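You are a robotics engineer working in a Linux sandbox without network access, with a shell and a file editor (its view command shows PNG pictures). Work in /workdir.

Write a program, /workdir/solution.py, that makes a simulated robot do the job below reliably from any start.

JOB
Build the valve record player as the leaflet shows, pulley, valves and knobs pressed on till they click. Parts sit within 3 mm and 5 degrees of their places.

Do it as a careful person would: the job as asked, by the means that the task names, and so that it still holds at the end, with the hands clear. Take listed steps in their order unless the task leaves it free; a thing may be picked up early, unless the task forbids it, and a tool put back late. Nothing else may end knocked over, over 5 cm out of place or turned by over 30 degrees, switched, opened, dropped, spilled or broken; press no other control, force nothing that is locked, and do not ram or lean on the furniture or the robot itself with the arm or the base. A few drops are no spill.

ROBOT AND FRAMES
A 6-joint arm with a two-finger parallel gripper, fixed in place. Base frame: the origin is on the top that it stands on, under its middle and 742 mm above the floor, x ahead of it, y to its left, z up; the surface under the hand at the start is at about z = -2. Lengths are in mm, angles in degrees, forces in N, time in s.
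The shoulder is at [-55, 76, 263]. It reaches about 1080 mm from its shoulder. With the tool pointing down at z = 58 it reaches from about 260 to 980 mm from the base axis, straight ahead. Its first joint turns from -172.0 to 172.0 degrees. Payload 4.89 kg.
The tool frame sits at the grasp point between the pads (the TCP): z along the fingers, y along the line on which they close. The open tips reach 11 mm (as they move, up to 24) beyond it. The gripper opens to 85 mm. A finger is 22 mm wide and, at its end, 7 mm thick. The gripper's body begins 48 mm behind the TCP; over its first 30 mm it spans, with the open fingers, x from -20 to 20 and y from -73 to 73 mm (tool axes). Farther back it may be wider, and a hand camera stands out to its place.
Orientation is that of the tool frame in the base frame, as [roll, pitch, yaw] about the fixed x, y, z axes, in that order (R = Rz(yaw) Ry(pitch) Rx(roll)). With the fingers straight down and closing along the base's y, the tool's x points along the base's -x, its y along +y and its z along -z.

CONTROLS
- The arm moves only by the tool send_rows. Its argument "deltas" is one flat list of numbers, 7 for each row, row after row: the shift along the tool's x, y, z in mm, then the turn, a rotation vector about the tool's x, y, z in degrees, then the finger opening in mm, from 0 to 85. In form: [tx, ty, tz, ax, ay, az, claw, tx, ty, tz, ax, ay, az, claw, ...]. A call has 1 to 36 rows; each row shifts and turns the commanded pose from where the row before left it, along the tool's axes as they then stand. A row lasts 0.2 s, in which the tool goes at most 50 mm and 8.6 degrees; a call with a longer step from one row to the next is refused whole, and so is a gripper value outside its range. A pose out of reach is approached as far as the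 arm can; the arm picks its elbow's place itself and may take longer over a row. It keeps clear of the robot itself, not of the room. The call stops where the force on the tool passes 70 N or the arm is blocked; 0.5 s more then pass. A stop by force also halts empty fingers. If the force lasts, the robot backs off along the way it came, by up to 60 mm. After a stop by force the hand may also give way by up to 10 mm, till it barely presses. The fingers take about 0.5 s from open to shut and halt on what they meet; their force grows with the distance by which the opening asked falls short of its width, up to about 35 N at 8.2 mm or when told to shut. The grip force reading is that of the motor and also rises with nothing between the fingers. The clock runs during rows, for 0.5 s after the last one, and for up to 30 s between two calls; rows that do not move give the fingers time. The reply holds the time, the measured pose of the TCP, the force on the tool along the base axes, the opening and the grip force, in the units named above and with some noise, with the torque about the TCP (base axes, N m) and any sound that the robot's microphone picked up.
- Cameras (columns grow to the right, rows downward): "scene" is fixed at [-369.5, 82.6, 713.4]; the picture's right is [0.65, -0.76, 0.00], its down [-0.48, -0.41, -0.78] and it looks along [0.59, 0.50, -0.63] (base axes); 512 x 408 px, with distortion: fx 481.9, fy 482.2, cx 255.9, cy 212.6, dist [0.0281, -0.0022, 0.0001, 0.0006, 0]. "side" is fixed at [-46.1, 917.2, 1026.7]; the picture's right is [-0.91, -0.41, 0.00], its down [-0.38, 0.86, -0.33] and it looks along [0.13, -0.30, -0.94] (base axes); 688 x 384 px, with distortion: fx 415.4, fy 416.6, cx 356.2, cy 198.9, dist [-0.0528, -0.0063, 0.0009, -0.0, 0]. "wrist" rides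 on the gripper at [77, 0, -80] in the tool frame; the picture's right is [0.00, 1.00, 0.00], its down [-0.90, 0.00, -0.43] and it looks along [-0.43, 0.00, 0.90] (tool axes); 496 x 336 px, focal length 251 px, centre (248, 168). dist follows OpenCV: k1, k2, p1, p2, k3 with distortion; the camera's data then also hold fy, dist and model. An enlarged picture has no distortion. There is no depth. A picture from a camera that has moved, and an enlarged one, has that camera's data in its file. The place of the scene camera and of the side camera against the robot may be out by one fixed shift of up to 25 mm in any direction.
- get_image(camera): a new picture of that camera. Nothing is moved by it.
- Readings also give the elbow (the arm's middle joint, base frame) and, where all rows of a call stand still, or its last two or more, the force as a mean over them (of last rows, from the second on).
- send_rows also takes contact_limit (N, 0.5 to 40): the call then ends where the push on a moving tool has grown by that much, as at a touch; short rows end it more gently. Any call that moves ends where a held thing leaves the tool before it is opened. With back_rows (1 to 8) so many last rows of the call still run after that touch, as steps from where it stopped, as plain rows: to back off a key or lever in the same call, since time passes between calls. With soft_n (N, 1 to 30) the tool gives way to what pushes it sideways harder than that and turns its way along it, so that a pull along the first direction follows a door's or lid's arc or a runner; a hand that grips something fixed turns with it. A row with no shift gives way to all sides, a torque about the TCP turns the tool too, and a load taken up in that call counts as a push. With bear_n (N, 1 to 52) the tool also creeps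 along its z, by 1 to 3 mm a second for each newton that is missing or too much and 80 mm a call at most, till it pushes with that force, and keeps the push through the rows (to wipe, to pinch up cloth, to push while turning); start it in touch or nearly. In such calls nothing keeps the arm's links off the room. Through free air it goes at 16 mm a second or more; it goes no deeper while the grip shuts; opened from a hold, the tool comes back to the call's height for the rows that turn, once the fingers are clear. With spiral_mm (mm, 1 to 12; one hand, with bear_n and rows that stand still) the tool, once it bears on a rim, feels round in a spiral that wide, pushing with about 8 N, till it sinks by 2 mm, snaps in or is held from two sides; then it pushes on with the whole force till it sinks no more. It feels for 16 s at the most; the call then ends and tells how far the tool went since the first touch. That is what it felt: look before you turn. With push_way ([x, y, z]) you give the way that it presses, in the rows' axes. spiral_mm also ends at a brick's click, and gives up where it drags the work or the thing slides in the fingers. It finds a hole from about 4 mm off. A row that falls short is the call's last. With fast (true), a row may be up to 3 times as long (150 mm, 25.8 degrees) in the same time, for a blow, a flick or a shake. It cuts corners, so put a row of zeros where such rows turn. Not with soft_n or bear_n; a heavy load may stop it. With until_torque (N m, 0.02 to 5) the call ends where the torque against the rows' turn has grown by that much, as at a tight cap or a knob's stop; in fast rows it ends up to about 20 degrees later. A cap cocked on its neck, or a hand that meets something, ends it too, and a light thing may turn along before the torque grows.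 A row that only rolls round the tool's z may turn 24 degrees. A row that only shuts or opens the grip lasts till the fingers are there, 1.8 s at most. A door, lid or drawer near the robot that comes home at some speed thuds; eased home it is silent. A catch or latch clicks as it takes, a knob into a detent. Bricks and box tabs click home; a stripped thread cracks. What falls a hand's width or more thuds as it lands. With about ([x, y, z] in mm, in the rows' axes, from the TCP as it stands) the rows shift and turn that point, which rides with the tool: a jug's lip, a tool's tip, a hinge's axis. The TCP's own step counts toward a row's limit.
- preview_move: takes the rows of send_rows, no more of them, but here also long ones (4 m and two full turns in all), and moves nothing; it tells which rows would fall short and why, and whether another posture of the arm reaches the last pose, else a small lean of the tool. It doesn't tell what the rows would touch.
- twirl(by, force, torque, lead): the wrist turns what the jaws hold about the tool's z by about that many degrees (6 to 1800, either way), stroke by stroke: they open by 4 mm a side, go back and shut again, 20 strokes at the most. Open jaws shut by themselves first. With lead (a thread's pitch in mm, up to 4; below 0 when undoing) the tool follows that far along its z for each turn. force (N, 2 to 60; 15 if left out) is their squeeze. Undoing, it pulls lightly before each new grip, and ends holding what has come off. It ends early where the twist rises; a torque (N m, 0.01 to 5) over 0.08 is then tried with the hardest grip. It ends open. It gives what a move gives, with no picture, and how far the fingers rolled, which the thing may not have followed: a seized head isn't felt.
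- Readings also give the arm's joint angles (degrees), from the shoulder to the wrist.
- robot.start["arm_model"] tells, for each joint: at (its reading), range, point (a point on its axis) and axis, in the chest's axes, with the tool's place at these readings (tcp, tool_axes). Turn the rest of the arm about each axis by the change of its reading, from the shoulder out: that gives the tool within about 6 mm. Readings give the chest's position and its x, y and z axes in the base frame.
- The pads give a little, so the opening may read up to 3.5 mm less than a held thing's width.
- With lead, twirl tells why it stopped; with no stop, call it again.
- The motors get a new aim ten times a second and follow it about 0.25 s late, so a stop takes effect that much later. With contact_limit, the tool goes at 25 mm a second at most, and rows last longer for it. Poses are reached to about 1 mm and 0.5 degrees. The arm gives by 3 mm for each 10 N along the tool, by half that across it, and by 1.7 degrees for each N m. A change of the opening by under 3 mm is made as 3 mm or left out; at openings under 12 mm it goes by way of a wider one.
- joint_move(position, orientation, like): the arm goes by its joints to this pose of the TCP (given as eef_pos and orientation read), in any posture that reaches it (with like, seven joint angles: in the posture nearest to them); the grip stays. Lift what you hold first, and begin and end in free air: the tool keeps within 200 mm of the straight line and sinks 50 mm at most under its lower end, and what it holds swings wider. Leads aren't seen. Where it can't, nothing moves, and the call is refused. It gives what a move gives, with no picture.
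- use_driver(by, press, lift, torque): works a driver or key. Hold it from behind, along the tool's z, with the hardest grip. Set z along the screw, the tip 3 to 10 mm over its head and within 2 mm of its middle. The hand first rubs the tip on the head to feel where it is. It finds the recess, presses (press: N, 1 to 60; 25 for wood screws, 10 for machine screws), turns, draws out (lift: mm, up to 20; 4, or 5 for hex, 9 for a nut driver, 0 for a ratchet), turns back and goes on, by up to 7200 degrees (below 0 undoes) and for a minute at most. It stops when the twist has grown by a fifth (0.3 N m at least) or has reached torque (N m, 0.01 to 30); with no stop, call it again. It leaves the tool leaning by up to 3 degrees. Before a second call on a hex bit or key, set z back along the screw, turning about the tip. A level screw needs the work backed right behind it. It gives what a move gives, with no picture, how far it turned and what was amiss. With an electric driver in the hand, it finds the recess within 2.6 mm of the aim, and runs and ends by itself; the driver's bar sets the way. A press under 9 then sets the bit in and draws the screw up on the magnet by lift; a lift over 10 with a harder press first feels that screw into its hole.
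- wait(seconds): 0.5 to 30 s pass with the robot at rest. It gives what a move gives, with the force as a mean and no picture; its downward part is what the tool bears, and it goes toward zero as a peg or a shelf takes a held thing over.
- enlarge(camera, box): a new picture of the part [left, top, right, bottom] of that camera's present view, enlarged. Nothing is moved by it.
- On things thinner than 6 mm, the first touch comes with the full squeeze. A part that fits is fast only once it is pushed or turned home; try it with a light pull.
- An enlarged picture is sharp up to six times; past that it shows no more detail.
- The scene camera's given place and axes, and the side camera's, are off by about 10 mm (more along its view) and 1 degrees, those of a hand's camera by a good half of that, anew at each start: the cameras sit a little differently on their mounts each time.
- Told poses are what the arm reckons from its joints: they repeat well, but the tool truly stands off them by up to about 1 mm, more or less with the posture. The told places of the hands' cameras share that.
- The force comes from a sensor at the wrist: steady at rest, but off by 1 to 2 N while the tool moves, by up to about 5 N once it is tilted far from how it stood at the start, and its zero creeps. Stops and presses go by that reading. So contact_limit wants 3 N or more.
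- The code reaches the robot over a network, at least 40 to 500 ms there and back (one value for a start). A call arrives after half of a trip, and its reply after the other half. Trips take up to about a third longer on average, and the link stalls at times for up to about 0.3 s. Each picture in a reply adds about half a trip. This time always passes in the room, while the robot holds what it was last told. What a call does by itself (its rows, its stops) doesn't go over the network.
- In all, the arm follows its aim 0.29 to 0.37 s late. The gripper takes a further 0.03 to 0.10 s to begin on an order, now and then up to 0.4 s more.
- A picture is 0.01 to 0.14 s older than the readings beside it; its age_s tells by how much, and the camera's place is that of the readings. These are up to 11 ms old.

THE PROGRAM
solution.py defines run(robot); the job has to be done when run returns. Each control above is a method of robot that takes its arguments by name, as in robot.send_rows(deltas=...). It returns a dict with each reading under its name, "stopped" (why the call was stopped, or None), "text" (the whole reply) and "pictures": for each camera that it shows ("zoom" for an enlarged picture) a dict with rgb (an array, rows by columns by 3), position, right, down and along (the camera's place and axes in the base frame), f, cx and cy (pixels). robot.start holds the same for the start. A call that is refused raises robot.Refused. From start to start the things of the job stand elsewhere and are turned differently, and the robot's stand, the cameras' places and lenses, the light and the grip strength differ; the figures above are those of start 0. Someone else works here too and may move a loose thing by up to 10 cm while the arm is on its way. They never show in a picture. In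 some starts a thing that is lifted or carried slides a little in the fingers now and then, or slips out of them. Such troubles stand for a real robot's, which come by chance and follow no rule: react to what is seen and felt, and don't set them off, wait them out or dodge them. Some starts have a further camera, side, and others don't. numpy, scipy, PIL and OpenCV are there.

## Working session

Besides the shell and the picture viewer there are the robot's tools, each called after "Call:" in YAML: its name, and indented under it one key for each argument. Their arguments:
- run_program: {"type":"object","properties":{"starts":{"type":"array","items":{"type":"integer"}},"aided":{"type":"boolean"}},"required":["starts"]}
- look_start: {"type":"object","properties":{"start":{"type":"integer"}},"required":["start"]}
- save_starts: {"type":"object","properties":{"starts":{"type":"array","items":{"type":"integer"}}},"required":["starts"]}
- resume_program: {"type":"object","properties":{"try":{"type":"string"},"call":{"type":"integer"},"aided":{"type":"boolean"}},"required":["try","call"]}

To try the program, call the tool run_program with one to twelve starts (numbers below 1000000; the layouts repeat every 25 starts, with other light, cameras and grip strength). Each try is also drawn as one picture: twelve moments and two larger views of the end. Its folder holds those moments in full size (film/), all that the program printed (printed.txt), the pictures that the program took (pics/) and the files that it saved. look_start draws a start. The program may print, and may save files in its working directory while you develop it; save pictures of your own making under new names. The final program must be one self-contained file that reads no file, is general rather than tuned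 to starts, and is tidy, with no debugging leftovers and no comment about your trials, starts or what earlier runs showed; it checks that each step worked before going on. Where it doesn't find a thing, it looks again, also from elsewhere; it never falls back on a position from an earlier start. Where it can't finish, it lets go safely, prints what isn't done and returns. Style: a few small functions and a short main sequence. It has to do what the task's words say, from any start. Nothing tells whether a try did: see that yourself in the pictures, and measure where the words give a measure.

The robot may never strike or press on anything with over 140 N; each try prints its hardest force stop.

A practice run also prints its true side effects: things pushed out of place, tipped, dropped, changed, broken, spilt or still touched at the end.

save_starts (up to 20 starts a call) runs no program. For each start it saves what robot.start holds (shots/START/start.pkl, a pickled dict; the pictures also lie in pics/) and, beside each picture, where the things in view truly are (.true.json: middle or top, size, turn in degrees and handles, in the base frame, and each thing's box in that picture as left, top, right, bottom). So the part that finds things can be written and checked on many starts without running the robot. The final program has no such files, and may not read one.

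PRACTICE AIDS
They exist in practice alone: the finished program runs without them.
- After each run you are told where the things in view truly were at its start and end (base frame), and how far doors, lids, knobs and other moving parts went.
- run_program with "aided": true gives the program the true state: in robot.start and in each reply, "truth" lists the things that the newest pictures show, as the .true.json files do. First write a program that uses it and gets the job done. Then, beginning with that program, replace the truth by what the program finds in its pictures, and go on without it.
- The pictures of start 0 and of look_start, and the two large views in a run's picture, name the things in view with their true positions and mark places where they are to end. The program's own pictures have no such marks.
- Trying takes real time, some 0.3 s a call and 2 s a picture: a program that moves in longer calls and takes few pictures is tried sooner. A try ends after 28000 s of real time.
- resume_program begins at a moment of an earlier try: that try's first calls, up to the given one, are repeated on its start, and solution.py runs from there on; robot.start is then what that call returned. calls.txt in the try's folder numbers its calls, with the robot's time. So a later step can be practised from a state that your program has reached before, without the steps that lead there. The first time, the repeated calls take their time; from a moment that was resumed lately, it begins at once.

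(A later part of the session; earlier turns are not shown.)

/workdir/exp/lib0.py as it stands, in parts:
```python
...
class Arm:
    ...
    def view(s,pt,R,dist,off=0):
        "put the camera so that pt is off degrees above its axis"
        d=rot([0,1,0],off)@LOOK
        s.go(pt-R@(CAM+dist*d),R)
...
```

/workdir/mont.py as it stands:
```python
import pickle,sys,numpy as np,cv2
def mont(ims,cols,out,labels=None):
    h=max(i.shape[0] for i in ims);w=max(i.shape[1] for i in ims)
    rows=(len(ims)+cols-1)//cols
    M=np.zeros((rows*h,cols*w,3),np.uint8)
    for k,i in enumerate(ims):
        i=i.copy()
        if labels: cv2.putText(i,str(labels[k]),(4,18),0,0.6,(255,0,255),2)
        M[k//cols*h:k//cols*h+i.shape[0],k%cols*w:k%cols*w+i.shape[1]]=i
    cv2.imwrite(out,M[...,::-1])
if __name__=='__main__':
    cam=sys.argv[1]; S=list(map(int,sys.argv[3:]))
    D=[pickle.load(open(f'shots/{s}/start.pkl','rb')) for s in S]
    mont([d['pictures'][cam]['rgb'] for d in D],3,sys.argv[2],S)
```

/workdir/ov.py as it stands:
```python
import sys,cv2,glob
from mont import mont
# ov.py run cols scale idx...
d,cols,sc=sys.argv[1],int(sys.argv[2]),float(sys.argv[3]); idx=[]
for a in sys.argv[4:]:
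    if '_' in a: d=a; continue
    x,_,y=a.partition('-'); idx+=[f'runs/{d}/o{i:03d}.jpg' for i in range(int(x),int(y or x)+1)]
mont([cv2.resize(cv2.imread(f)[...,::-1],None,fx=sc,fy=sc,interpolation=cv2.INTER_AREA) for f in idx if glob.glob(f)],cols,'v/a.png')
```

Call:
run_program:
  starts: [0,2,4,7,11,22]
  aided: true

```text
start 0: the program ran to its end; ended at 581 s after 380 calls; force stops 0; side effects: none; picture: runs/035_start0/film.png
truly, at the start (base frame, mm): main bearing middle [-8.0, 359.0, 13.0], turned 18.0 degrees; spindle hub middle [139.0, 284.0, 45.0], turned -94.0 degrees; drive motor middle [74.0, 354.0, 60.0], turned -94.0 degrees; vinyl single middle [345.0, 902.0, 48.0], turned -94.0 degrees; idler wheel middle [148.0, 414.0, 41.0], turned -94.0 degrees; arm pillar middle [358.0, 400.0, 49.0], turned -94.0 degrees; platter middle [158.0, 914.0, 34.0], turned -94.0 degrees; record weight middle [209.0, 279.0, 45.0], turned -94.0 degrees; tone arm middle [103.0, 632.0, 29.0], turned -4.0 degrees; arm rest middle [353.0, 335.0, 50.0], turned -94.0 degrees; counterweight middle [349.0, 270.0, 42.0], turned -94.0 degrees; motor pulley middle [70.0, 289.0, 41.0], turned -94.0 degrees; radio valve middle [288.0, 404.0, 58.0], turned -94.0 degrees; radio valve middle [283.0, 339.0, 58.0], turned -94.0 degrees; radio valve middle [279.0, 275.0, 58.0], turned -94.0 degrees; control knob middle [218.0, 409.0, 43.0], turned -94.0 degrees
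truly, at the end (base frame, mm): main bearing middle [-8.0, 359.0, 13.0], turned 18.0 degrees; spindle hub middle [139.0, 284.0, 45.0], turned -94.0 degrees; drive motor middle [364.0, 743.0, 48.0], turned 52.0 degrees; vinyl single middle [345.0, 902.0, 48.0], turned -94.0 degrees; idler wheel middle [148.0, 414.0, 41.0], turned -94.0 degrees; arm pillar middle [358.0, 400.0, 49.0], turned -94.0 degrees; platter middle [158.0, 914.0, 34.0], turned -94.0 degrees; record weight middle [209.0, 279.0, 45.0], turned -94.0 degrees; tone arm middle [103.0, 632.0, 29.0], turned -4.0 degrees; counterweight middle [349.0, 270.0, 42.0], turned -94.0 degrees; motor pulley middle [70.0, 289.0, 41.0], turned -94.0 degrees; radio valve middle [359.0, 481.0, 80.0], turned 172.0 degrees; radio valve middle [283.0, 340.0, 58.0], turned -94.0 degrees; radio valve middle [279.0, 275.0, 58.0], turned -94.0 degrees; control knob middle [231.0, 489.0, 58.0], turned -169.0 degrees; control knob middle [214.0, 344.0, 43.0], turned -94.0 degrees
control knob done
radio valve done
drive motor done

start 2: the program ran to its end; ended at 761 s after 420 calls; force stops 0; side effects: none; picture: runs/035_start2/film.png
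truly, at the start (base frame, mm): main bearing middle [254.0, 293.0, 13.0], turned 53.0 degrees; spindle hub middle [319.0, 166.0, 45.0], turned -129.0 degrees; drive motor middle [306.0, 260.0, 60.0], turned -129.0 degrees; vinyl single middle [843.0, 552.0, 48.0], turned -129.0 degrees; idler wheel middle [401.0, 267.0, 41.0], turned -129.0 degrees; arm pillar middle [564.0, 134.0, 49.0], turned -129.0 degrees; platter middle [697.0, 670.0, 34.0], turned -129.0 degrees; record weight middle [374.0, 122.0, 45.0], turned -129.0 degrees; tone arm middle [490.0, 471.0, 29.0], turned -39.0 degrees; arm rest middle [523.0, 84.0, 50.0], turned -129.0 degrees; counterweight middle [482.0, 33.0, 42.0], turned -129.0 degrees; motor pulley middle [265.0, 210.0, 41.0], turned -129.0 degrees; radio valve middle [510.0, 179.0, 58.0], turned -129.0 degrees; radio valve middle [469.0, 128.0, 58.0], turned -129.0 degrees; radio valve middle [428.0, 78.0, 58.0], turned -129.0 degrees; control knob middle [456.0, 223.0, 43.0], turned -129.0 degrees
truly, at the end (base frame, mm): main bearing middle [254.0, 293.0, 13.0], turned 53.0 degrees; spindle hub middle [319.0, 166.0, 45.0], turned -129.0 degrees; drive motor middle [768.0, 411.0, 48.0], turned 40.0 degrees; vinyl single middle [843.0, 552.0, 48.0], turned -129.0 degrees; idler wheel middle [401.0, 267.0, 41.0], turned -129.0 degrees; arm pillar middle [564.0, 134.0, 49.0], turned -129.0 degrees; platter middle [697.0, 670.0, 34.0], turned -129.0 degrees; record weight middle [374.0, 122.0, 45.0], turned -129.0 degrees; tone arm middle [490.0, 471.0, 29.0], turned -39.0 degrees; arm rest middle [523.0, 84.0, 50.0], turned -129.0 degrees; counterweight middle [482.0, 33.0, 42.0], turned -129.0 degrees; motor pulley middle [265.0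, 210.0, 41.0], turned -129.0 degrees; radio valve middle [612.0, 200.0, 80.0], turned -32.0 degrees; radio valve middle [469.0, 128.0, 58.0], turned -129.0 degrees; radio valve middle [428.0, 78.0, 58.0], turned -129.0 degrees; control knob middle [513.0, 281.0, 58.0], turned 144.0 degrees
control knob done
radio valve done
drive motor done

start 4: the program ran to its end; ended at 1312 s after 548 calls; force stops 0; side effects: none; picture: runs/035_start4/film.png
truly, at the start (base frame, mm): main bearing middle [24.0, 473.0, 22.0], turned 36.0 degrees; spindle hub middle [142.0, 271.0, 45.0], turned -86.0 degrees; drive motor middle [67.0, 331.0, 60.0], turned -86.0 degrees; vinyl single middle [263.0, 910.0, 48.0], turned -86.0 degrees; idler wheel middle [133.0, 400.0, 41.0], turned -86.0 degrees; arm pillar middle [342.0, 415.0, 49.0], turned -86.0 degrees; platter middle [75.0, 898.0, 34.0], turned -86.0 degrees; record weight middle [211.0, 275.0, 45.0], turned -86.0 degrees; tone arm middle [58.0, 611.0, 29.0], turned 4.0 degrees; arm rest middle [347.0, 350.0, 50.0], turned -86.0 degrees; counterweight middle [351.0, 285.0, 42.0], turned -86.0 degrees; motor pulley middle [72.0, 266.0, 41.0], turned -86.0 degrees; radio valve middle [272.0, 410.0, 58.0], turned -86.0 degrees; radio valve middle [277.0, 345.0, 58.0], turned -86.0 degrees; radio valve middle [281.0, 280.0, 58.0], turned -86.0 degrees; control knob middle [203.0, 405.0, 43.0], turned -86.0 degrees
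truly, at the end (base frame, mm): main bearing middle [24.0, 473.0, 22.0], turned 36.0 degrees; spindle hub middle [142.0, 271.0, 45.0], turned -86.0 degrees; drive motor middle [67.0, 331.0, 60.0], turned -86.0 degrees; vinyl single middle [263.0, 910.0, 48.0], turned -86.0 degrees; idler wheel middle [133.0, 400.0, 41.0], turned -86.0 degrees; arm pillar middle [342.0, 415.0, 49.0], turned -86.0 degrees; platter middle [75.0, 898.0, 34.0], turned -86.0 degrees; record weight middle [211.0, 275.0, 45.0], turned -86.0 degrees; tone arm middle [58.0, 611.0, 29.0], turned 4.0 degrees; arm rest middle [-80.0, 581.0, 5.0], turned 4.0 degrees; counterweight middle [351.0, 285.0, 42.0], turned -86.0 degrees; motor pulley middle [72.0, 266.0, 41.0], turned -86.0 degrees; radio valve middle [332.0, 494.0, 80.0], turned 14.0 degrees; radio valve middle [277.0, 345.0, 58.0], turned -86.0 degrees; radio valve middle [281.0, 280.0, 58.0], turned -86.0 degrees; control knob middle [203.0, 486.0, 58.0], turned 108.0 degrees
control knob done
radio valve done
arm rest FAILED

start 7: the program ran to its end; ended at 876 s after 446 calls; force stops 0; side effects: none; picture: runs/035_start7/film.png
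truly, at the start (base frame, mm): main bearing middle [312.0, 421.0, 13.0], turned -30.0 degrees; spindle hub middle [277.0, 190.0, 45.0], turned -134.0 degrees; drive motor middle [272.0, 286.0, 60.0], turned -134.0 degrees; vinyl single middle [832.0, 532.0, 48.0], turned -134.0 degrees; idler wheel middle [367.0, 284.0, 41.0], turned -134.0 degrees; arm pillar middle [519.0, 139.0, 49.0], turned -134.0 degrees; platter middle [696.0, 662.0, 34.0], turned -134.0 degrees; record weight middle [328.0, 142.0, 45.0], turned -134.0 degrees; tone arm middle [473.0, 481.0, 29.0], turned -44.0 degrees; arm rest middle [474.0, 92.0, 50.0], turned -134.0 degrees; counterweight middle [429.0, 45.0, 42.0], turned -134.0 degrees; motor pulley middle [227.0, 239.0, 41.0], turned -134.0 degrees; radio valve middle [469.0, 187.0, 58.0], turned -134.0 degrees; radio valve middle [424.0, 140.0, 58.0], turned -134.0 degrees; radio valve middle [379.0, 93.0, 58.0], turned -134.0 degrees; control knob middle [418.0, 236.0, 43.0], turned -134.0 degrees
truly, at the end (base frame, mm): main bearing middle [312.0, 421.0, 13.0], turned -30.0 degrees; spindle hub middle [277.0, 190.0, 45.0], turned -134.0 degrees; drive motor middle [745.0, 398.0, 48.0], turned 26.0 degrees; vinyl single middle [832.0, 532.0, 48.0], turned -134.0 degrees; idler wheel middle [367.0, 284.0, 41.0], turned -134.0 degrees; arm pillar middle [519.0, 139.0, 49.0], turned -134.0 degrees; platter middle [696.0, 662.0, 34.0], turned -134.0 degrees; record weight middle [328.0, 142.0, 45.0], turned -134.0 degrees; tone arm middle [473.0, 481.0, 29.0], turned -44.0 degrees; arm rest middle [474.0, 92.0, 50.0], turned -134.0 degrees; counterweight middle [429.0, 45.0, 42.0], turned -134.0 degrees; motor pulley middle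 [227.0, 239.0, 41.0], turned -134.0 degrees; radio valve middle [572.0, 202.0, 80.0], turned 140.0 degrees; radio valve middle [424.0, 140.0, 58.0], turned -134.0 degrees; radio valve middle [379.0, 93.0, 58.0], turned -134.0 degrees; control knob middle [360.0, 561.0, 6.0], turned 47.0 degrees
Setback with the control knob: the control knob has been moved.
Setback with the control knob: the control knob has been moved.
Setback with the control knob: the control knob has been moved.
Setback with the control knob: the control knob has been moved.
Setback with the control knob: the control knob has been moved.
control knob FAILED
radio valve done
drive motor done

start 11: the program ran to its end; ended at 786 s after 317 calls; force stops 0; side effects: none; picture: runs/035_start11/film.png
truly, at the start (base frame, mm): main bearing middle [339.0, 396.0, 22.0], turned 65.0 degrees; spindle hub middle [300.0, 185.0, 45.0], turned -130.0 degrees; drive motor middle [287.0, 279.0, 60.0], turned -130.0 degrees; vinyl single middle [828.0, 565.0, 48.0], turned -130.0 degrees; idler wheel middle [383.0, 285.0, 41.0], turned -130.0 degrees; arm pillar middle [544.0, 151.0, 49.0], turned -130.0 degrees; platter middle [684.0, 685.0, 34.0], turned -130.0 degrees; record weight middle [354.0, 140.0, 45.0], turned -130.0 degrees; tone arm middle [474.0, 488.0, 29.0], turned -40.0 degrees; arm rest middle [503.0, 101.0, 50.0], turned -130.0 degrees; counterweight middle [461.0, 51.0, 42.0], turned -130.0 degrees; motor pulley middle [246.0, 229.0, 41.0], turned -130.0 degrees; radio valve middle [490.0, 195.0, 58.0], turned -130.0 degrees; radio valve middle [449.0, 145.0, 58.0], turned -130.0 degrees; radio valve middle [407.0, 95.0, 58.0], turned -130.0 degrees;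 control knob middle [437.0, 240.0, 43.0], turned -130.0 degrees
truly, at the end (base frame, mm): main bearing middle [339.0, 396.0, 22.0], turned 65.0 degrees; spindle hub middle [300.0, 185.0, 45.0], turned -130.0 degrees; drive motor middle [287.0, 280.0, 60.0], turned -130.0 degrees; vinyl single middle [829.0, 565.0, 48.0], turned -130.0 degrees; idler wheel middle [383.0, 285.0, 41.0], turned -130.0 degrees; arm pillar middle [544.0, 151.0, 49.0], turned -130.0 degrees; platter middle [684.0, 685.0, 34.0], turned -130.0 degrees; record weight middle [354.0, 140.0, 45.0], turned -130.0 degrees; tone arm middle [474.0, 488.0, 29.0], turned -40.0 degrees; arm rest middle [529.0, 336.0, 62.0], turned -131.0 degrees; counterweight middle [461.0, 51.0, 42.0], turned -130.0 degrees; motor pulley middle [246.0, 230.0, 41.0], turned -130.0 degrees; radio valve middle [357.0, 561.0, 9.0], turned -33.0 degrees; radio valve middle [449.0, 145.0, 58.0], turned -130.0 degrees; radio valve middle [407.0, 95.0, 58.0], turned -130.0 degrees; control knob middle [495.0, 297.0, 58.0], turned 158.0 degrees
control knob done
Setback with the radio valve: something keeps the fingers from the radio valve.
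Setback with the radio valve: something keeps the fingers from the radio valve.
Setback with the radio valve: something keeps the fingers from the radio valve.
Setback with the radio valve: something keeps the fingers from the radio valve.
Setback with the radio valve: something keeps the fingers from the radio valve.
radio valve FAILED
arm rest done

start 22: the program ran to its end; ended at 1067 s after 568 calls; force stops 0; side effects: none; picture: runs/035_start22/film.png
truly, at the start (base frame, mm): main bearing middle [91.0, 462.0, 22.0], turned -105.0 degrees; spindle hub middle [171.0, 276.0, 45.0], turned -94.0 degrees; drive motor middle [105.0, 345.0, 60.0], turned -94.0 degrees; vinyl single middle [373.0, 895.0, 48.0], turned -94.0 degrees; idler wheel middle [179.0, 406.0, 41.0], turned -94.0 degrees; arm pillar middle [388.0, 393.0, 49.0], turned -94.0 degrees; platter middle [185.0, 906.0, 34.0], turned -94.0 degrees; record weight middle [241.0, 272.0, 45.0], turned -94.0 degrees; tone arm middle [132.0, 624.0, 29.0], turned -4.0 degrees; arm rest middle [384.0, 328.0, 50.0], turned -94.0 degrees; counterweight middle [380.0, 263.0, 42.0], turned -94.0 degrees; motor pulley middle [101.0, 280.0, 41.0], turned -94.0 degrees; radio valve middle [318.0, 397.0, 58.0], turned -94.0 degrees; radio valve middle [314.0, 332.0, 58.0], turned -94.0 degrees; radio valve middle [310.0, 267.0, 58.0], turned -94.0 degrees; control knob middle [249.0, 401.0, 43.0], turned -94.0 degrees
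truly, at the end (base frame, mm): main bearing middle [91.0, 462.0, 22.0], turned -105.0 degrees; spindle hub middle [171.0, 276.0, 45.0], turned -94.0 degrees; drive motor middle [395.0, 734.0, 48.0], turned 60.0 degrees; vinyl single middle [373.0, 895.0, 48.0], turned -94.0 degrees; idler wheel middle [179.0, 406.0, 41.0], turned -94.0 degrees; arm pillar middle [388.0, 393.0, 49.0], turned -94.0 degrees; platter middle [185.0, 906.0, 34.0], turned -94.0 degrees; record weight middle [241.0, 272.0, 45.0], turned -94.0 degrees; tone arm middle [132.0, 624.0, 29.0], turned -4.0 degrees; arm rest middle [384.0, 328.0, 50.0], turned -94.0 degrees; counterweight middle [380.0, 263.0, 42.0], turned -94.0 degrees; motor pulley middle [101.0, 280.0, 41.0], turned -94.0 degrees; radio valve middle [389.0, 472.0, 81.0], turned -13.0 degrees; radio valve middle [314.0, 332.0, 58.0], turned -94.0 degrees; radio valve middle [310.0, 268.0, 58.0], turned -94.0 degrees; control knob middle [260.0, 481.0, 58.0], turned 163.0 degrees
control knob done
radio valve done
drive motor FAILED
```

```bash
cd /workdir && cat > dg.sh <<'E'
# dg.sh run part-name max : digest after the injected drop of a part
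f=runs/$1/log.txt; n=$(grep -n "injected $2" $f | head -1 | cut -d: -f1)
echo == $1; tail -n +$n $f | grep -E "TROUBLE|examined|view.*examine|plan|SLID|entered" | awk '/examined/{e=$0;next} /view/{if(e){print "v"$3, e; e=""};next} {print}' | head -$3 | sed 's/  */ /g' | cut -c1-115
E
sh dg.sh 035_start4 "arm rest" 14; sh dg.sh 035_start7 "control" 16; sh dg.sh 035_start11 radio 12;  sh dg.sh 035_start22 drive 24; grep -B1 "something keeps" runs/035_start11/log.txt | grep " \. " | cut -c1-90
```

```text
== 035_start4
 721.2 TROUBLE injected arm rest
v60 732.5 examined [195.56 71.96 54.42] 91.54 -3.89 0.41 true (5.7 -14.9 0.3) tilt 57
v63 789.8 examined [202.76 56.3 54.15] 56.74 -13.19 0.76 true (-1.3 0.5 0.5) tilt 57
v65 830.5 examined [202.78 56.05 54.88] 57.16 -12.29 0.78 true (-1.4 0.8 -0.3) tilt 57
 830.5 plan fishing 1 13.99 [204.78 56.05 49.88] 89.93
 883.4 entered -1.92 [ 0. -0.3 1.4] spiral 0
v70 902.7 examined [ 52.09 -306.8 5.23] 88.82 -0.71 0.73 true (-1.2 -0.1 -0.5) tilt 90
 902.7 plan arm rest cost 8.7 w 18.0 tip [-0. -3. 56.5] short 0 (8, -78) (0, 90) depth 0 tilt 90
 962.7 entered -1.97 [ 0.1 -0.7 0.7] spiral 0
v75 982.1 examined [ 58.84 -307.68 5.1 ] 90.74 -1.79 0.72 true (-0.5 0.2 -0.3) tilt 90
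 982.1 plan arm rest cost 12.0 w 18.0 tip [-0. 0. 50.5] short 0 (11, 90) (0, 90) depth 0 tilt 90
1035.6 entered -1.72 [-0.4 -0.6 1.1] spiral 0
v80 1054.8 examined [ 60.46 -303.92 5.49] 90.53 -0.78 0.67 true (-0.8 0.3 -0.7) tilt 90
1054.8 plan arm rest cost 13.0 w 18.0 tip [ 0. 0. 50.5] short 0 (15, 90) (0, 90) depth 0 tilt 90
== 035_start7
 164.7 TROUBLE injected control knob
v30 173.7 examined [216.48 36.69 15.15] 179.07 -0.94 0.83 true (-0.1 0.3 -1.0) tilt 180
v32 205.3 examined [216.21 36.54 15.08] 179.52 -1.27 0.85 true (0.1 0.5 -1.0) tilt 180
 205.3 plan fishing 1 22.03 [214.21 36.49 12.08] 90.0
 239.5 TROUBLE the control knob has been moved
v35 250.8 examined [216.16 36.52 15.08] 179.49 -1.5 0.76 true (0.2 0.5 -1.0) tilt 180
 250.8 plan fishing -1 22.1 [216.16 36.5 10.08] 90.0
 285.0 TROUBLE the control knob has been moved
v38 296.3 examined [216.31 36.65 15.06] 179.6 -1.53 0.88 true (0.0 0.4 -0.9) tilt 180
 296.3 plan fishing 1 22.02 [214.31 36.61 12.06] 90.0
 330.6 TROUBLE the control knob has been moved
v41 341.9 examined [216.22 36.68 15.08] 179.49 -1.38 0.89 true (0.1 0.3 -1.0) tilt 180
 341.9 plan fishing 1 22.03 [214.22 36.64 12.08] 90.0
 376.1 TROUBLE the control knob has been moved
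v44 387.5 examined [216.45 36.49 15.09] 179.44 -0.53 0.84 true (-0.1 0.5 -1.0) tilt 180
 387.5 plan fishing 1 22.03 [214.45 36.44 12.09] 90.0
== 035_start11
 245.3 TROUBLE injected radio valve
v36 254.8 examined [237.09 67.81 44.04] 90.11 -13.94 0.71 true (0.1 0.8 0.2) tilt 90
v38 293.9 examined [237.06 67.56 45.88] 90.69 -1.35 0.73 true (0.1 1.1 -1.7) tilt 90
 293.9 plan radio valve cost 7.9 w 22.0 tip [-0. -6. 16.5] short 0 (1, 91) (1, 90) depth 0 tilt 91
 360.9 entered -1.78 [ 0.9 -0.2 0.2] spiral 0
v43 377.3 examined [ 58.95 -304.5 9.19] 92.07 -1.25 0.78 true (0.1 1.0 -1.0) tilt 91
 377.3 plan radio valve cost 42.7 w 22.0 tip [-0. -3. 15.93] short 0 (42, 91) (50, -45) depth 8 tilt 0
 410.1 TROUBLE something keeps the fingers from the radio valve
v46 422.7 examined [ 58.9 -304.69 9.09] 91.8 -2.13 0.78 true (0.1 1.2 -0.9) tilt 91
 422.7 plan radio valve cost 43.6 w 21.0 tip [ 0. 0. 27.93] short 0 (42, 91) (50, -45) depth 8 tilt 0
 454.6 TROUBLE something keeps the fingers from the radio valve
v49 467.4 examined [ 59. -304.22 9.19] 92.08 -1.34 0.73 true (0.0 0.7 -1.0) tilt 91
== 035_start22
 515.8 TROUBLE injected drive motor
v50 526.2 examined [227.14 23.6 49.46] 64.81 19.8 0.82 true (0.1 -0.2 0.1) tilt 65
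v52 565.2 examined [227.39 23.41 49.92] 64.85 -7.74 0.8 true (-0.2 0.0 -0.3) tilt 65
 565.2 plan drive motor cost 32.3 w 28.0 tip [-0. -6. 25.] short 6 (35, -90) (30, 45) depth 24 tilt 0
 650.6 entered 0.69 [-1.5 -3.2 7.7] spiral 0
 663.1 entered 20.46 [-0.69 -1.7 5.13] spiral 3
v58 677.1 examined [-85.63 87.43 52.6 ] 0.0 5.1 0.89 true (0.3 0.1 -0.0) tilt 2
 677.1 plan drive motor cost 8.9 w 28.0 tip [ 0. 0. 25.5] short 0 (0, 30) (0, 30) depth 24 tilt 0
 729.6 entered 0.41 [-1.4 -2.7 8.1] spiral 0
 746.8 entered 24.41 [-1.19 -0.51 5.72] spiral 3
v64 759.8 examined [-85.36 88.1 47.5 ] 0.0 0.64 0.88 true (0.0 0.4 0.1) tilt 1
 759.8 plan drive motor cost 8.9 w 28.0 tip [ 0. 0. 25.5] short 0 (0, 30) (0, 30) depth 24 tilt 0
 810.8 entered 1.2 [-1.5 -2.3 8.5] spiral 0
 821.5 entered 24.89 [-0.35 -0.73 5.27] spiral 3
v70 834.6 examined [-85.59 88.08 47.5 ] 0.0 -0.17 0.89 true (-0.7 0.4 0.1) tilt 1
 834.6 plan drive motor cost 8.9 w 28.0 tip [ 0. 0. 25.5] short 0 (0, 30) (0, 30) depth 24 tilt 0
 878.2 entered 0.9 [-1.8 -3. 9. ] spiral 0
 892.6 entered 24.5 [-0.19 -0.54 5.48] spiral 3
v76 905.4 examined [-85.54 87.99 47.5 ] 0.0 0.02 0.88 true (-0.8 0.5 0.1) tilt 1
 905.4 plan drive motor cost 8.9 w 28.0 tip [ 0. 0. 25.5] short 0 (0, 30) (0, 30) depth 24 tilt 0
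 950.8 entered 0.9 [-1.4 -2.2 8.4] spiral 0
 961.6 entered 24.6 [-0.02 -0.79 5.38] spiral 3
v82 974.5 examined [-85.91 87.74 47.5 ] 0.0 -0.33 0.87 true (-0.4 0.7 0.1) tilt 1
 974.5 plan drive motor cost 8.9 w 28.0 tip [ 0. 0. 25.5] short 0 (0, 30) (0, 30) depth 24 tilt 0
 410.1     . [357.7 563.2  49.1] [ 2.2 -1.7  0.6] 35.5 0.0 stopped in row 6: the arm was b
 454.6     . [348.4 551.6  52.7] [ 2.3 -2.2  0. ] 34.9 0.0 stopped in row 5: the arm was b
 499.2     . [354.1 559.4  52.6] [ 2.3 -2.1 -0.1] 34.9 0.2 stopped in row 5: the arm was b
 545.0     . [355.1 559.2  52.6] [ 1.8 -2.1 -1. ] 34.9 0.1 stopped in row 5: the arm was b
 590.3     . [354.4 560.1  50.9] [ 2.5 -2.8 -0.2] 34.9 0.2 stopped in row 5: the arm was b
```

```bash
cd /workdir && grep -E "target|STEP" runs/035_start22/log.txt | cut -c1-70 | head -14; awk '/ \. /{s=$0; gsub(/[\[\]]/," ",s); split(s,a," "); if (a[6]*a[6]+a[7]*a[7]>36) print}' runs/035_start22/log.txt | cut -c1-100 | head -20; grep -m1 "arm was b" runs/035_start11/log.txt; grep -E "view 3[47] " runs/035_start7/log.txt; ls runs/035_start11/film | head -20; python ov.py 035_start7 3 0.8 32 34 37
```

```text
 178.3 STEP control knob
 243.6 STEP control knob
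 277.4    target [0.1  0.07 0.  ] 0.8
 360.9 STEP radio valve
 418.1    target [ 0.11  0.13 -0.  ] 0.82
 565.2 STEP drive motor
 647.0    target [ 0.12 -0.16 -0.  ] 0.17
 677.1 STEP drive motor
 722.6    target [-0.08  0.03 -0.  ] 0.15
 759.8 STEP drive motor
 803.8    target [ 0.07 -0.07  0.  ] 0.16
 834.6 STEP drive motor
 874.7    target [ 0.02 -0.03 -0.  ] 0.13
 905.4 STEP drive motor
 410.1     . [357.7 563.2  49.1] [ 2.2 -1.7  0.6] 35.5 0.0 stopped in row 6: the arm was blocked (forearm on something outside); the commanded pose is now the measured one the forearm leant on something, up to 74 N hardest press of base, trunk or arm so far: 72 N stops so far: 1
 239.5   view 34 control knob 0.0 real 437
 285.0   view 37 control knob 0.0 real 545
00_0s.png
01_19s.png
02_46s.png
03_67s.png
04_122s.png
05_164s.png
06_219s.png
07_285s.png
08_399s.png
09_490s.png
10_684s.png
11_786s.png
```

View /workdir/v/a.png

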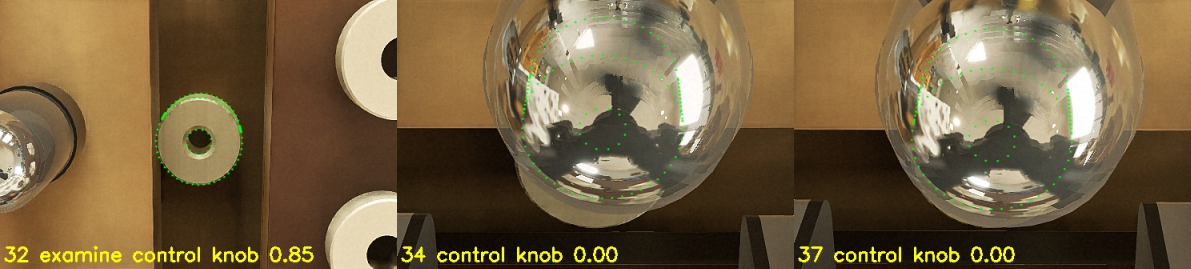

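```bash
cd /workdir && ls && wc -l src/*.py && cat src/a_geom.py src/b_kit.py
```

```text
__pycache__
dev.py
dg.sh
ed.py
exa.py
exp
ih.py
lg.py
mont.py
mp.py
mq.py
off.py
old
ov.py
pics
res.py
runs
sh.py
shots
solution.py
src
start0
t.out
t.py
t1.out
t2.out
tex.py
tr.py
tune.py
v
  187 src/a_geom.py
   32 src/a_zdebug.py
  102 src/b_kit.py
  136 src/c_vision.py
   31 src/d_kitfind.py
  183 src/e_hand.py
  139 src/f_bench.py
  181 src/g_search.py
  140 src/h_plan.py
  144 src/i_steps.py
  133 src/j_record.py
  110 src/z_main.py
 1518 total
"""Builds the valve record player in the leaflet's order.

The kit is described by simple solids. They are fitted to edges in the hand camera's pictures (to
find a part, to see how it sits in the fingers, to find its seat and to check the result), and they
are the obstacles when a grip or a viewpoint is chosen. Poses are 4 x 4 matrices in the base frame,
lengths are in mm and angles in degrees.
"""
import re
from contextlib import contextmanager, suppress
from copy import copy
from dataclasses import dataclass
from functools import cached_property, lru_cache
from itertools import product

import cv2
import numpy as np
from numpy.linalg import inv, norm
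from scipy.optimize import least_squares
from scipy.spatial.transform import Rotation

X, Y, Z = np.eye(3)


class Trouble(Exception):
    """A step did not work out."""


# ---------------------------------------------------------------- poses

def unit(v):
    return v / np.maximum(norm(v, axis=-1, keepdims=True), 1e-9)


def shift(*v):
    pose = np.eye(4)
    pose[:3, 3] = np.ravel(v)
    return pose


def turn(vector):
    pose = np.eye(4)
    pose[:3, :3] = cv2.Rodrigues(np.radians(np.asarray(vector, float)))[0]
    return pose


def turn_of(pose):
    return Rotation.from_matrix(pose[:3, :3]).as_rotvec(degrees=True)


def carry(pose, points):
    return np.asarray(points, float) @ pose[:3, :3].T + pose[:3, 3]


def place(pose):
    return pose[:3, 3]


def heading(v):
    return np.degrees(np.arctan2(v[1], v[0]))


def wrap(angle):
    return (angle + 180) % 360 - 180


def swing(a, b):
    """The shortest turn that takes direction a to direction b, as a rotation vector."""
    axis = np.cross(a, b)
    return unit(axis if norm(axis) > 1e-6 else Y) * np.degrees(np.arctan2(norm(axis), a @ b))


def tilt(pose):
    return norm(swing(pose[:3, 2], Z))


def raised(pose, by):
    return shift(0, 0, by) @ pose


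def nudge(pose, step):
    """The pose, shifted by step[:3] and turned about its own origin by step[3:], in base axes."""
    return shift(place(pose) + step[:3]) @ turn(step[3:6]) @ shift(-place(pose)) @ pose


# ---------------------------------------------------------------- solids

def line(a, b):
    count = int(np.clip(norm(b - a) / 1.2, 2, 200))
    along = (np.arange(count)[:, None] + 0.5) / count
    return a + along * (b - a), np.tile(unit(b - a), (count, 1))


def circle(radius, height):
    a = np.linspace(0, 2 * np.pi, 12 * int(np.clip(radius / 3 + 0.5, 1, 14)), endpoint=False)
    return np.c_[radius * np.cos(a), radius * np.sin(a), height + 0 * a], np.c_[-np.sin(a), np.cos(a), 0 * a]


class Lathe:
    """A turned solid, given by the corners (radius, height) of its outline from the foot up."""

    def __init__(self, *outline, at=np.eye(4)):
        self.r, self.z = np.array(outline, float).T
        self.at = at
        self.low = np.array([-self.r.max(), -self.r.max(), self.z[0]])
        self.high = np.array([self.r.max(), self.r.max(), self.z[-1]])

    def gap(self, p):
        z = p[..., 2]
        radius = np.interp(np.clip(z, self.z[0] + 1e-3, self.z[-1] - 1e-3), self.z, self.r)
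        return np.maximum(np.hypot(p[..., 0], p[..., 1]) - radius, np.maximum(self.z[0] - z, z - self.z[-1]))

    def edges(self, eye):
        for r, z in zip(self.r, self.z):
            yield circle(r, z)
        for r0, z0, r1, z1 in zip(self.r, self.z, self.r[1:], self.z[1:]):
            if z1 - z0 > 2:
                cosine = (r0 + (eye[2] - z0) * (r1 - r0) / (z1 - z0)) / max(np.hypot(*eye[:2]), 1e-6)
                for side in (-1, 1) if abs(cosine) < 1 else ():
                    a = np.arctan2(eye[1], eye[0]) + side * np.arccos(cosine)
                    out = np.array([np.cos(a), np.sin(a), 0])
                    yield line(r0 * out + z0 * Z, r1 * out + z1 * Z)


class Ball(Lathe):
    def __init__(self, radius, at):
        angles = np.radians(np.arange(-89.9, 90, 22.47))
        super().__init__(*radius * np.c_[np.cos(angles), np.sin(angles)], at=at)

    def edges(self, eye):
        radius, facing = self.r.max(), turn(swing(Z, unit(eye)))
        height = min(radius ** 2 / norm(eye), radius)
        yield [carry(facing, vectors) for vectors in circle(np.sqrt(radius ** 2 - height ** 2), height)]


class Box:
    def __init__(self, xs, ys, zs, at=np.eye(4)):
        self.low, self.high = np.sort(np.array([xs, ys, zs], float)).T
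        self.at = at

    def gap(self, p):
        return np.maximum(self.low - p, p - self.high).max(-1)

    def edges(self, eye):
        for corner in product((0, 1), repeat=3):
            start = np.where(corner, self.high, self.low)
            for axis in np.eye(3)[np.equal(corner, 0)]:
                yield line(start, start + axis * (self.high - self.low))


def posed(solids, pose):
    return [(solid, pose @ solid.at) for solid in solids]


@lru_cache(None)
def skin(*solids):
    """Points all over the solids' surfaces."""
    found = []
    for solid in solids:
        if isinstance(solid, Box):
            counts = np.minimum((solid.high - solid.low) // 4 + 2, 8).astype(int)
            points = np.array(list(product(*map(np.linspace, solid.low, solid.high, counts))))
            points = points[solid.gap(points) > -0.01]
        else:
            between = np.arange(solid.z[0] + 4.1, solid.z[-1], 8)
            rings = zip(np.r_[solid.r, np.interp(between, solid.z, solid.r)], np.r_[solid.z, between])
            points = np.concatenate([circle(r, z)[0][::3] for r, z in rings])
        found.append(carry(solid.at, points))
    return np.concatenate(found)


def gaps(bodies, points, far=12.0):
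    """How far each point lies outside the nearest of the posed solids, up to far."""
    flat = points.reshape(-1, 3)
    result = np.full(len(flat), far)
    corners = np.array(list(product(*zip(flat.min(0), flat.max(0)))))
    for solid, pose in bodies:
        back = inv(pose)
        hull = carry(back, corners)
        if (hull.min(0) < solid.high + far).all() and (hull.max(0) > solid.low - far).all():
            result = np.minimum(result, solid.gap(carry(back, flat)))
    return result.reshape(points.shape[:-1])


def in_sight(points, eye, bodies):
    depths = np.r_[0.4, 0.8, 1.3, 2, 3, 4.5, 6:30:2, 30:130:4]
    rays = points[:, None] + depths[:, None] * unit(eye - points)[:, None]
    return gaps(bodies, rays, 0.0).min(1) > -0.04


# ---------------------------------------------------------------- the kit
# Its frame: origin under the plinth's main bore, x towards the tray, y towards the leaflet.

OAK, WALNUT, ORANGE, BLACK, SLATE = (150, 110, 62), (85, 48, 34), (215, 135, 50), (32, 28, 26), (72, 68, 66)


def ring(radius, *at):
    return Lathe((radius, 0), at=shift(at))


MAIN_AT, MOTOR_AT, STUD_AT, PILLAR_AT, REST_AT = (0, 0), (-88.4, 86.1), (-65.7, 77.9), (121.6, 67.3), (121.6, -27.7)
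SOCKETS_AT = [(173.6, y) for y in (98.4, 56.4, 14.4)]
SHAFTS_AT = [(173.6, y) for y in (-29.6, -71.6)]

PLINTH = Box((-120.5, 199.5), (-97.5, 122.5), (0, 47))
POSTS = [Lathe((5, 0), (5, 14), (2.5, 14), (2.5, 25), (1.5, 26), at=shift(*STUD_AT, 47)),
         *(Lathe((12.6, 0), (12.6, 9), (4.2, 10), at=shift(*at, 47)) for at in SOCKETS_AT),
         *(Lathe((7, 0), (7, 2.8), (3, 2.8), (3, 13.5), (1.9, 14.6), at=shift(*at, 47)) for at in SHAFTS_AT)]
FITTINGS = POSTS + [ring(10.25, *MAIN_AT, 47), ring(14.3, *MOTOR_AT, 47), ring(8.2, *PILLAR_AT, 47),
                    ring(4.2, *REST_AT, 47)]
SLOTS = [ring(10.9, 255, -177.4, 35), ring(8.9, 255, 102.6, 35), ring(4.9, 385, -107.4, 35), ring(4.9, 320, 102.6, 35),
         *(ring(4.9, x, 32.6, 35) for x in (255, 320, 385))]
GROUND = [Box((-900, 900), (-900, 900), (-60, -2)), Box((-353, 430), (-223, 146.3), (-2, 7)),
          Box((228.3, 415.6), (-209, 134.7), (0, 35)), PLINTH]
STANDS = [Lathe((45, 7), (45, 15), (30, 15), (30, 47), (17.6, 47), (17.6, 51), (15.5, 53), at=shift(-245.2, 56, 0)),
          Lathe((50, 7), (50, 23), at=shift(-245, -131.7, 0)),
          Box((-36, -5), (-182, -152), (7, 19)), Box((65, 75), (-182, -152), (7, 26))]
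LEAFLETS = [Box((-155, 264), (0, 150), (0, 305), at=shift(0, 174, -2) @ turn(-30 * X)),
            Box((390, 820), (0, 150), (0, 310), at=shift(0, 148, -2) @ turn(-29 * X))]
FIXTURES = GROUND + POSTS + STANDS + LEAFLETS


@dataclass(eq=False)
class Part:
    name: str
    solids: list
    holds: list             # stretches of its axis that the fingers may take: from, to, width
    home: np.ndarray        # its pose as packed
    seat: np.ndarray        # its pose in the finished player
    depth: float            # the way from meeting its seat to being home
    carrier: object = None  # the part that it sits on
    clicks: bool = False
    period: int = 15        # turned about its axis by a multiple of this, it sits as well
    reversible: bool = False

    @cached_property
    def points(self):
        return skin(*self.solids)

    @cached_property
    def middle(self):
        return (self.points.min(0) + self.points.max(0)).round() / 2

    @cached_property
    def size(self):
        return norm(self.points - self.middle, axis=1).max()


MOTOR = Part("drive motor", [Lathe((13, 0), (14, 1), (14, 32.7), (13, 33.7), (5, 33.7), (5, 37.7), (2, 37.7), (2, 48),
                                   (1, 49))],
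             [(0, 33, 28)], shift(320, -177.4, 35), shift(*MOTOR_AT, 23), 24)
BEARING = Part("main bearing", [Lathe((4.3, 0), (9, 0), (10, 1), (10, 22), (14, 22), (14, 29.3), (13.3, 30), (4.3, 30))],
               [(22, 29.5, 28), (0, 22, 20)], shift(255, -177.4, 13), shift(*MAIN_AT, 25), 22)
PULLEY = Part("motor pulley", [Lathe((2.2, 0), (7.6, 0), (8, 0.4), (8, 11.6), (7.6, 12), (2.2, 12))],
              [(0, 11.5, 16)], shift(385, -177.4, 35), shift(*MOTOR_AT, 61), 11, MOTOR, clicks=True, reversible=True)
HUB = Part("spindle hub", [Lathe((2.7, 0), (4, 1.3), (4, 26), (25, 26), (25, 34.3), (24.3, 35), (3.6, 35), (3.6, 69.5),
                                 (2.1, 71))],
           [(35, 69.5, 7), (26, 34.5, 50), (0, 26, 8)], shift(385, -107.4, 9), shift(*MAIN_AT, 29), 26, BEARING)
IDLER = Part("idler wheel", [Lathe((2.7, 0), (14, 0), (15, 1), (15, 11), (14, 12), (8.8, 12), (2.7, 12))],
             [(0, 11.5, 30)], shift(255, -107.4, 35), shift(*STUD_AT, 61), 12, reversible=True)
PLATTER = Part("platter", [Lathe((84, 0), (85, 1), (85, 10.6), (80.7, 12.6), (19, 12.6), (19, 19.6), (17.5, 21),
                                 (3.85, 21))],
               [(11.8, 19.6, 38)], shift(-245, -131.7, 23), shift(*MAIN_AT, 64), 36, HUB)
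VALVES = [Part("radio valve", [Lathe((3, 0), (4, 1), (4, 8), (11, 8), (11, 21.2), (10.4, 21.2), (10.4, 53)),
                               Ball(10.4, shift(0, 0, 51.7))],
               [(8, 21.2, 22), (22, 52, 21)], shift(x, 32.6, 27), shift(*at, 49), 8, clicks=True)
          for x, at in zip((255, 320, 385), SOCKETS_AT)]
KNOBS = [Part("control knob", [Lathe((3.2, 0), (11, 0), (11, 13.7), (9.5, 16), (7.1, 16))],
              [(0, 13.5, 22)], shift(x, -37.4, 35), shift(*at, 50), 12, clicks=True)
         for x, at in zip((255, 320), SHAFTS_AT)]
PILLAR = Part("arm pillar", [Lathe((6.5, 0), (8, 1.5), (8, 20), (13, 20), (13, 49), (12, 50), (3, 50), (3, 65.8),
                                   (1.8, 67))],
              [(20, 49, 26)], shift(255, 102.6, 15), shift(*PILLAR_AT, 27), 20)
REST = Part("arm rest", [Lathe((3, 0), (4, 1), (4, 18), (7, 18), (7, 50)), Box((-9, 9), (-5, 5), (50, 54.3)),
                         Box((-9, -7), (-5, 5), (54.3, 64.5)), Box((7, 9), (-5, 5), (54.3, 64.5))],
            [(50, 64.5, 18), (18, 50, 14)], shift(320, 102.6, 17), shift(*REST_AT, 29), 18, period=180)
TUBE = Lathe((3.5, 11), (3.5, 136), at=shift(0, 0, 10.4) @ turn(90 * Y))
TONE_ARM = Part("tone arm", [Lathe((4.4, 0), (12, 0), (12, 18), (3, 18)), TUBE, Box((-40, -11), (-5.6, 5.6), (0, 6.5)),
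                             Lathe((2.3, 6.5), (2.3, 19), at=shift(-31.7, 0, 0)),
                             Box((128, 160), (-8.6, 8.6), (10.2, 14)), Box((142, 158), (-6, 6), (2, 10.2))],
                [(0, 17, 24)], shift(-20.3, -167.3, 19), shift(*PILLAR_AT, 77) @ turn(-90 * Z), 17, PILLAR, period=360)
COUNTERWEIGHT = Part("counterweight", [Lathe((2.8, 0), (11, 0), (11, 12.5), (10.5, 13), (2.8, 13))],
                     [(0, 12.5, 22)], shift(385, 102.6, 35), TONE_ARM.seat @ shift(-31.7, 0, 5.6), 13.5, TONE_ARM,
                     reversible=True)
RECORD = Part("record", [Lathe((19.3, 0), (87.5, 0), (87.5, 2), (46, 2), (19.3, 2))],
              [], shift(-245.2, 56, 47), shift(*MAIN_AT, 76.3), 8, PLATTER)
WEIGHT = Part("record weight", [Lathe((20, 0), (25.2, 0), (26, 0.8), (26, 19.1), (24.9, 20), (4, 20))],
              [(0, 19, 52)], shift(385, -37.4, 35), shift(*MAIN_AT, 78.3), 15, PLATTER)
PARTS = [MOTOR, BEARING, PULLEY, HUB, IDLER, PLATTER, *VALVES, *KNOBS, REST, PILLAR, TONE_ARM, COUNTERWEIGHT,
         RECORD, WEIGHT]
```

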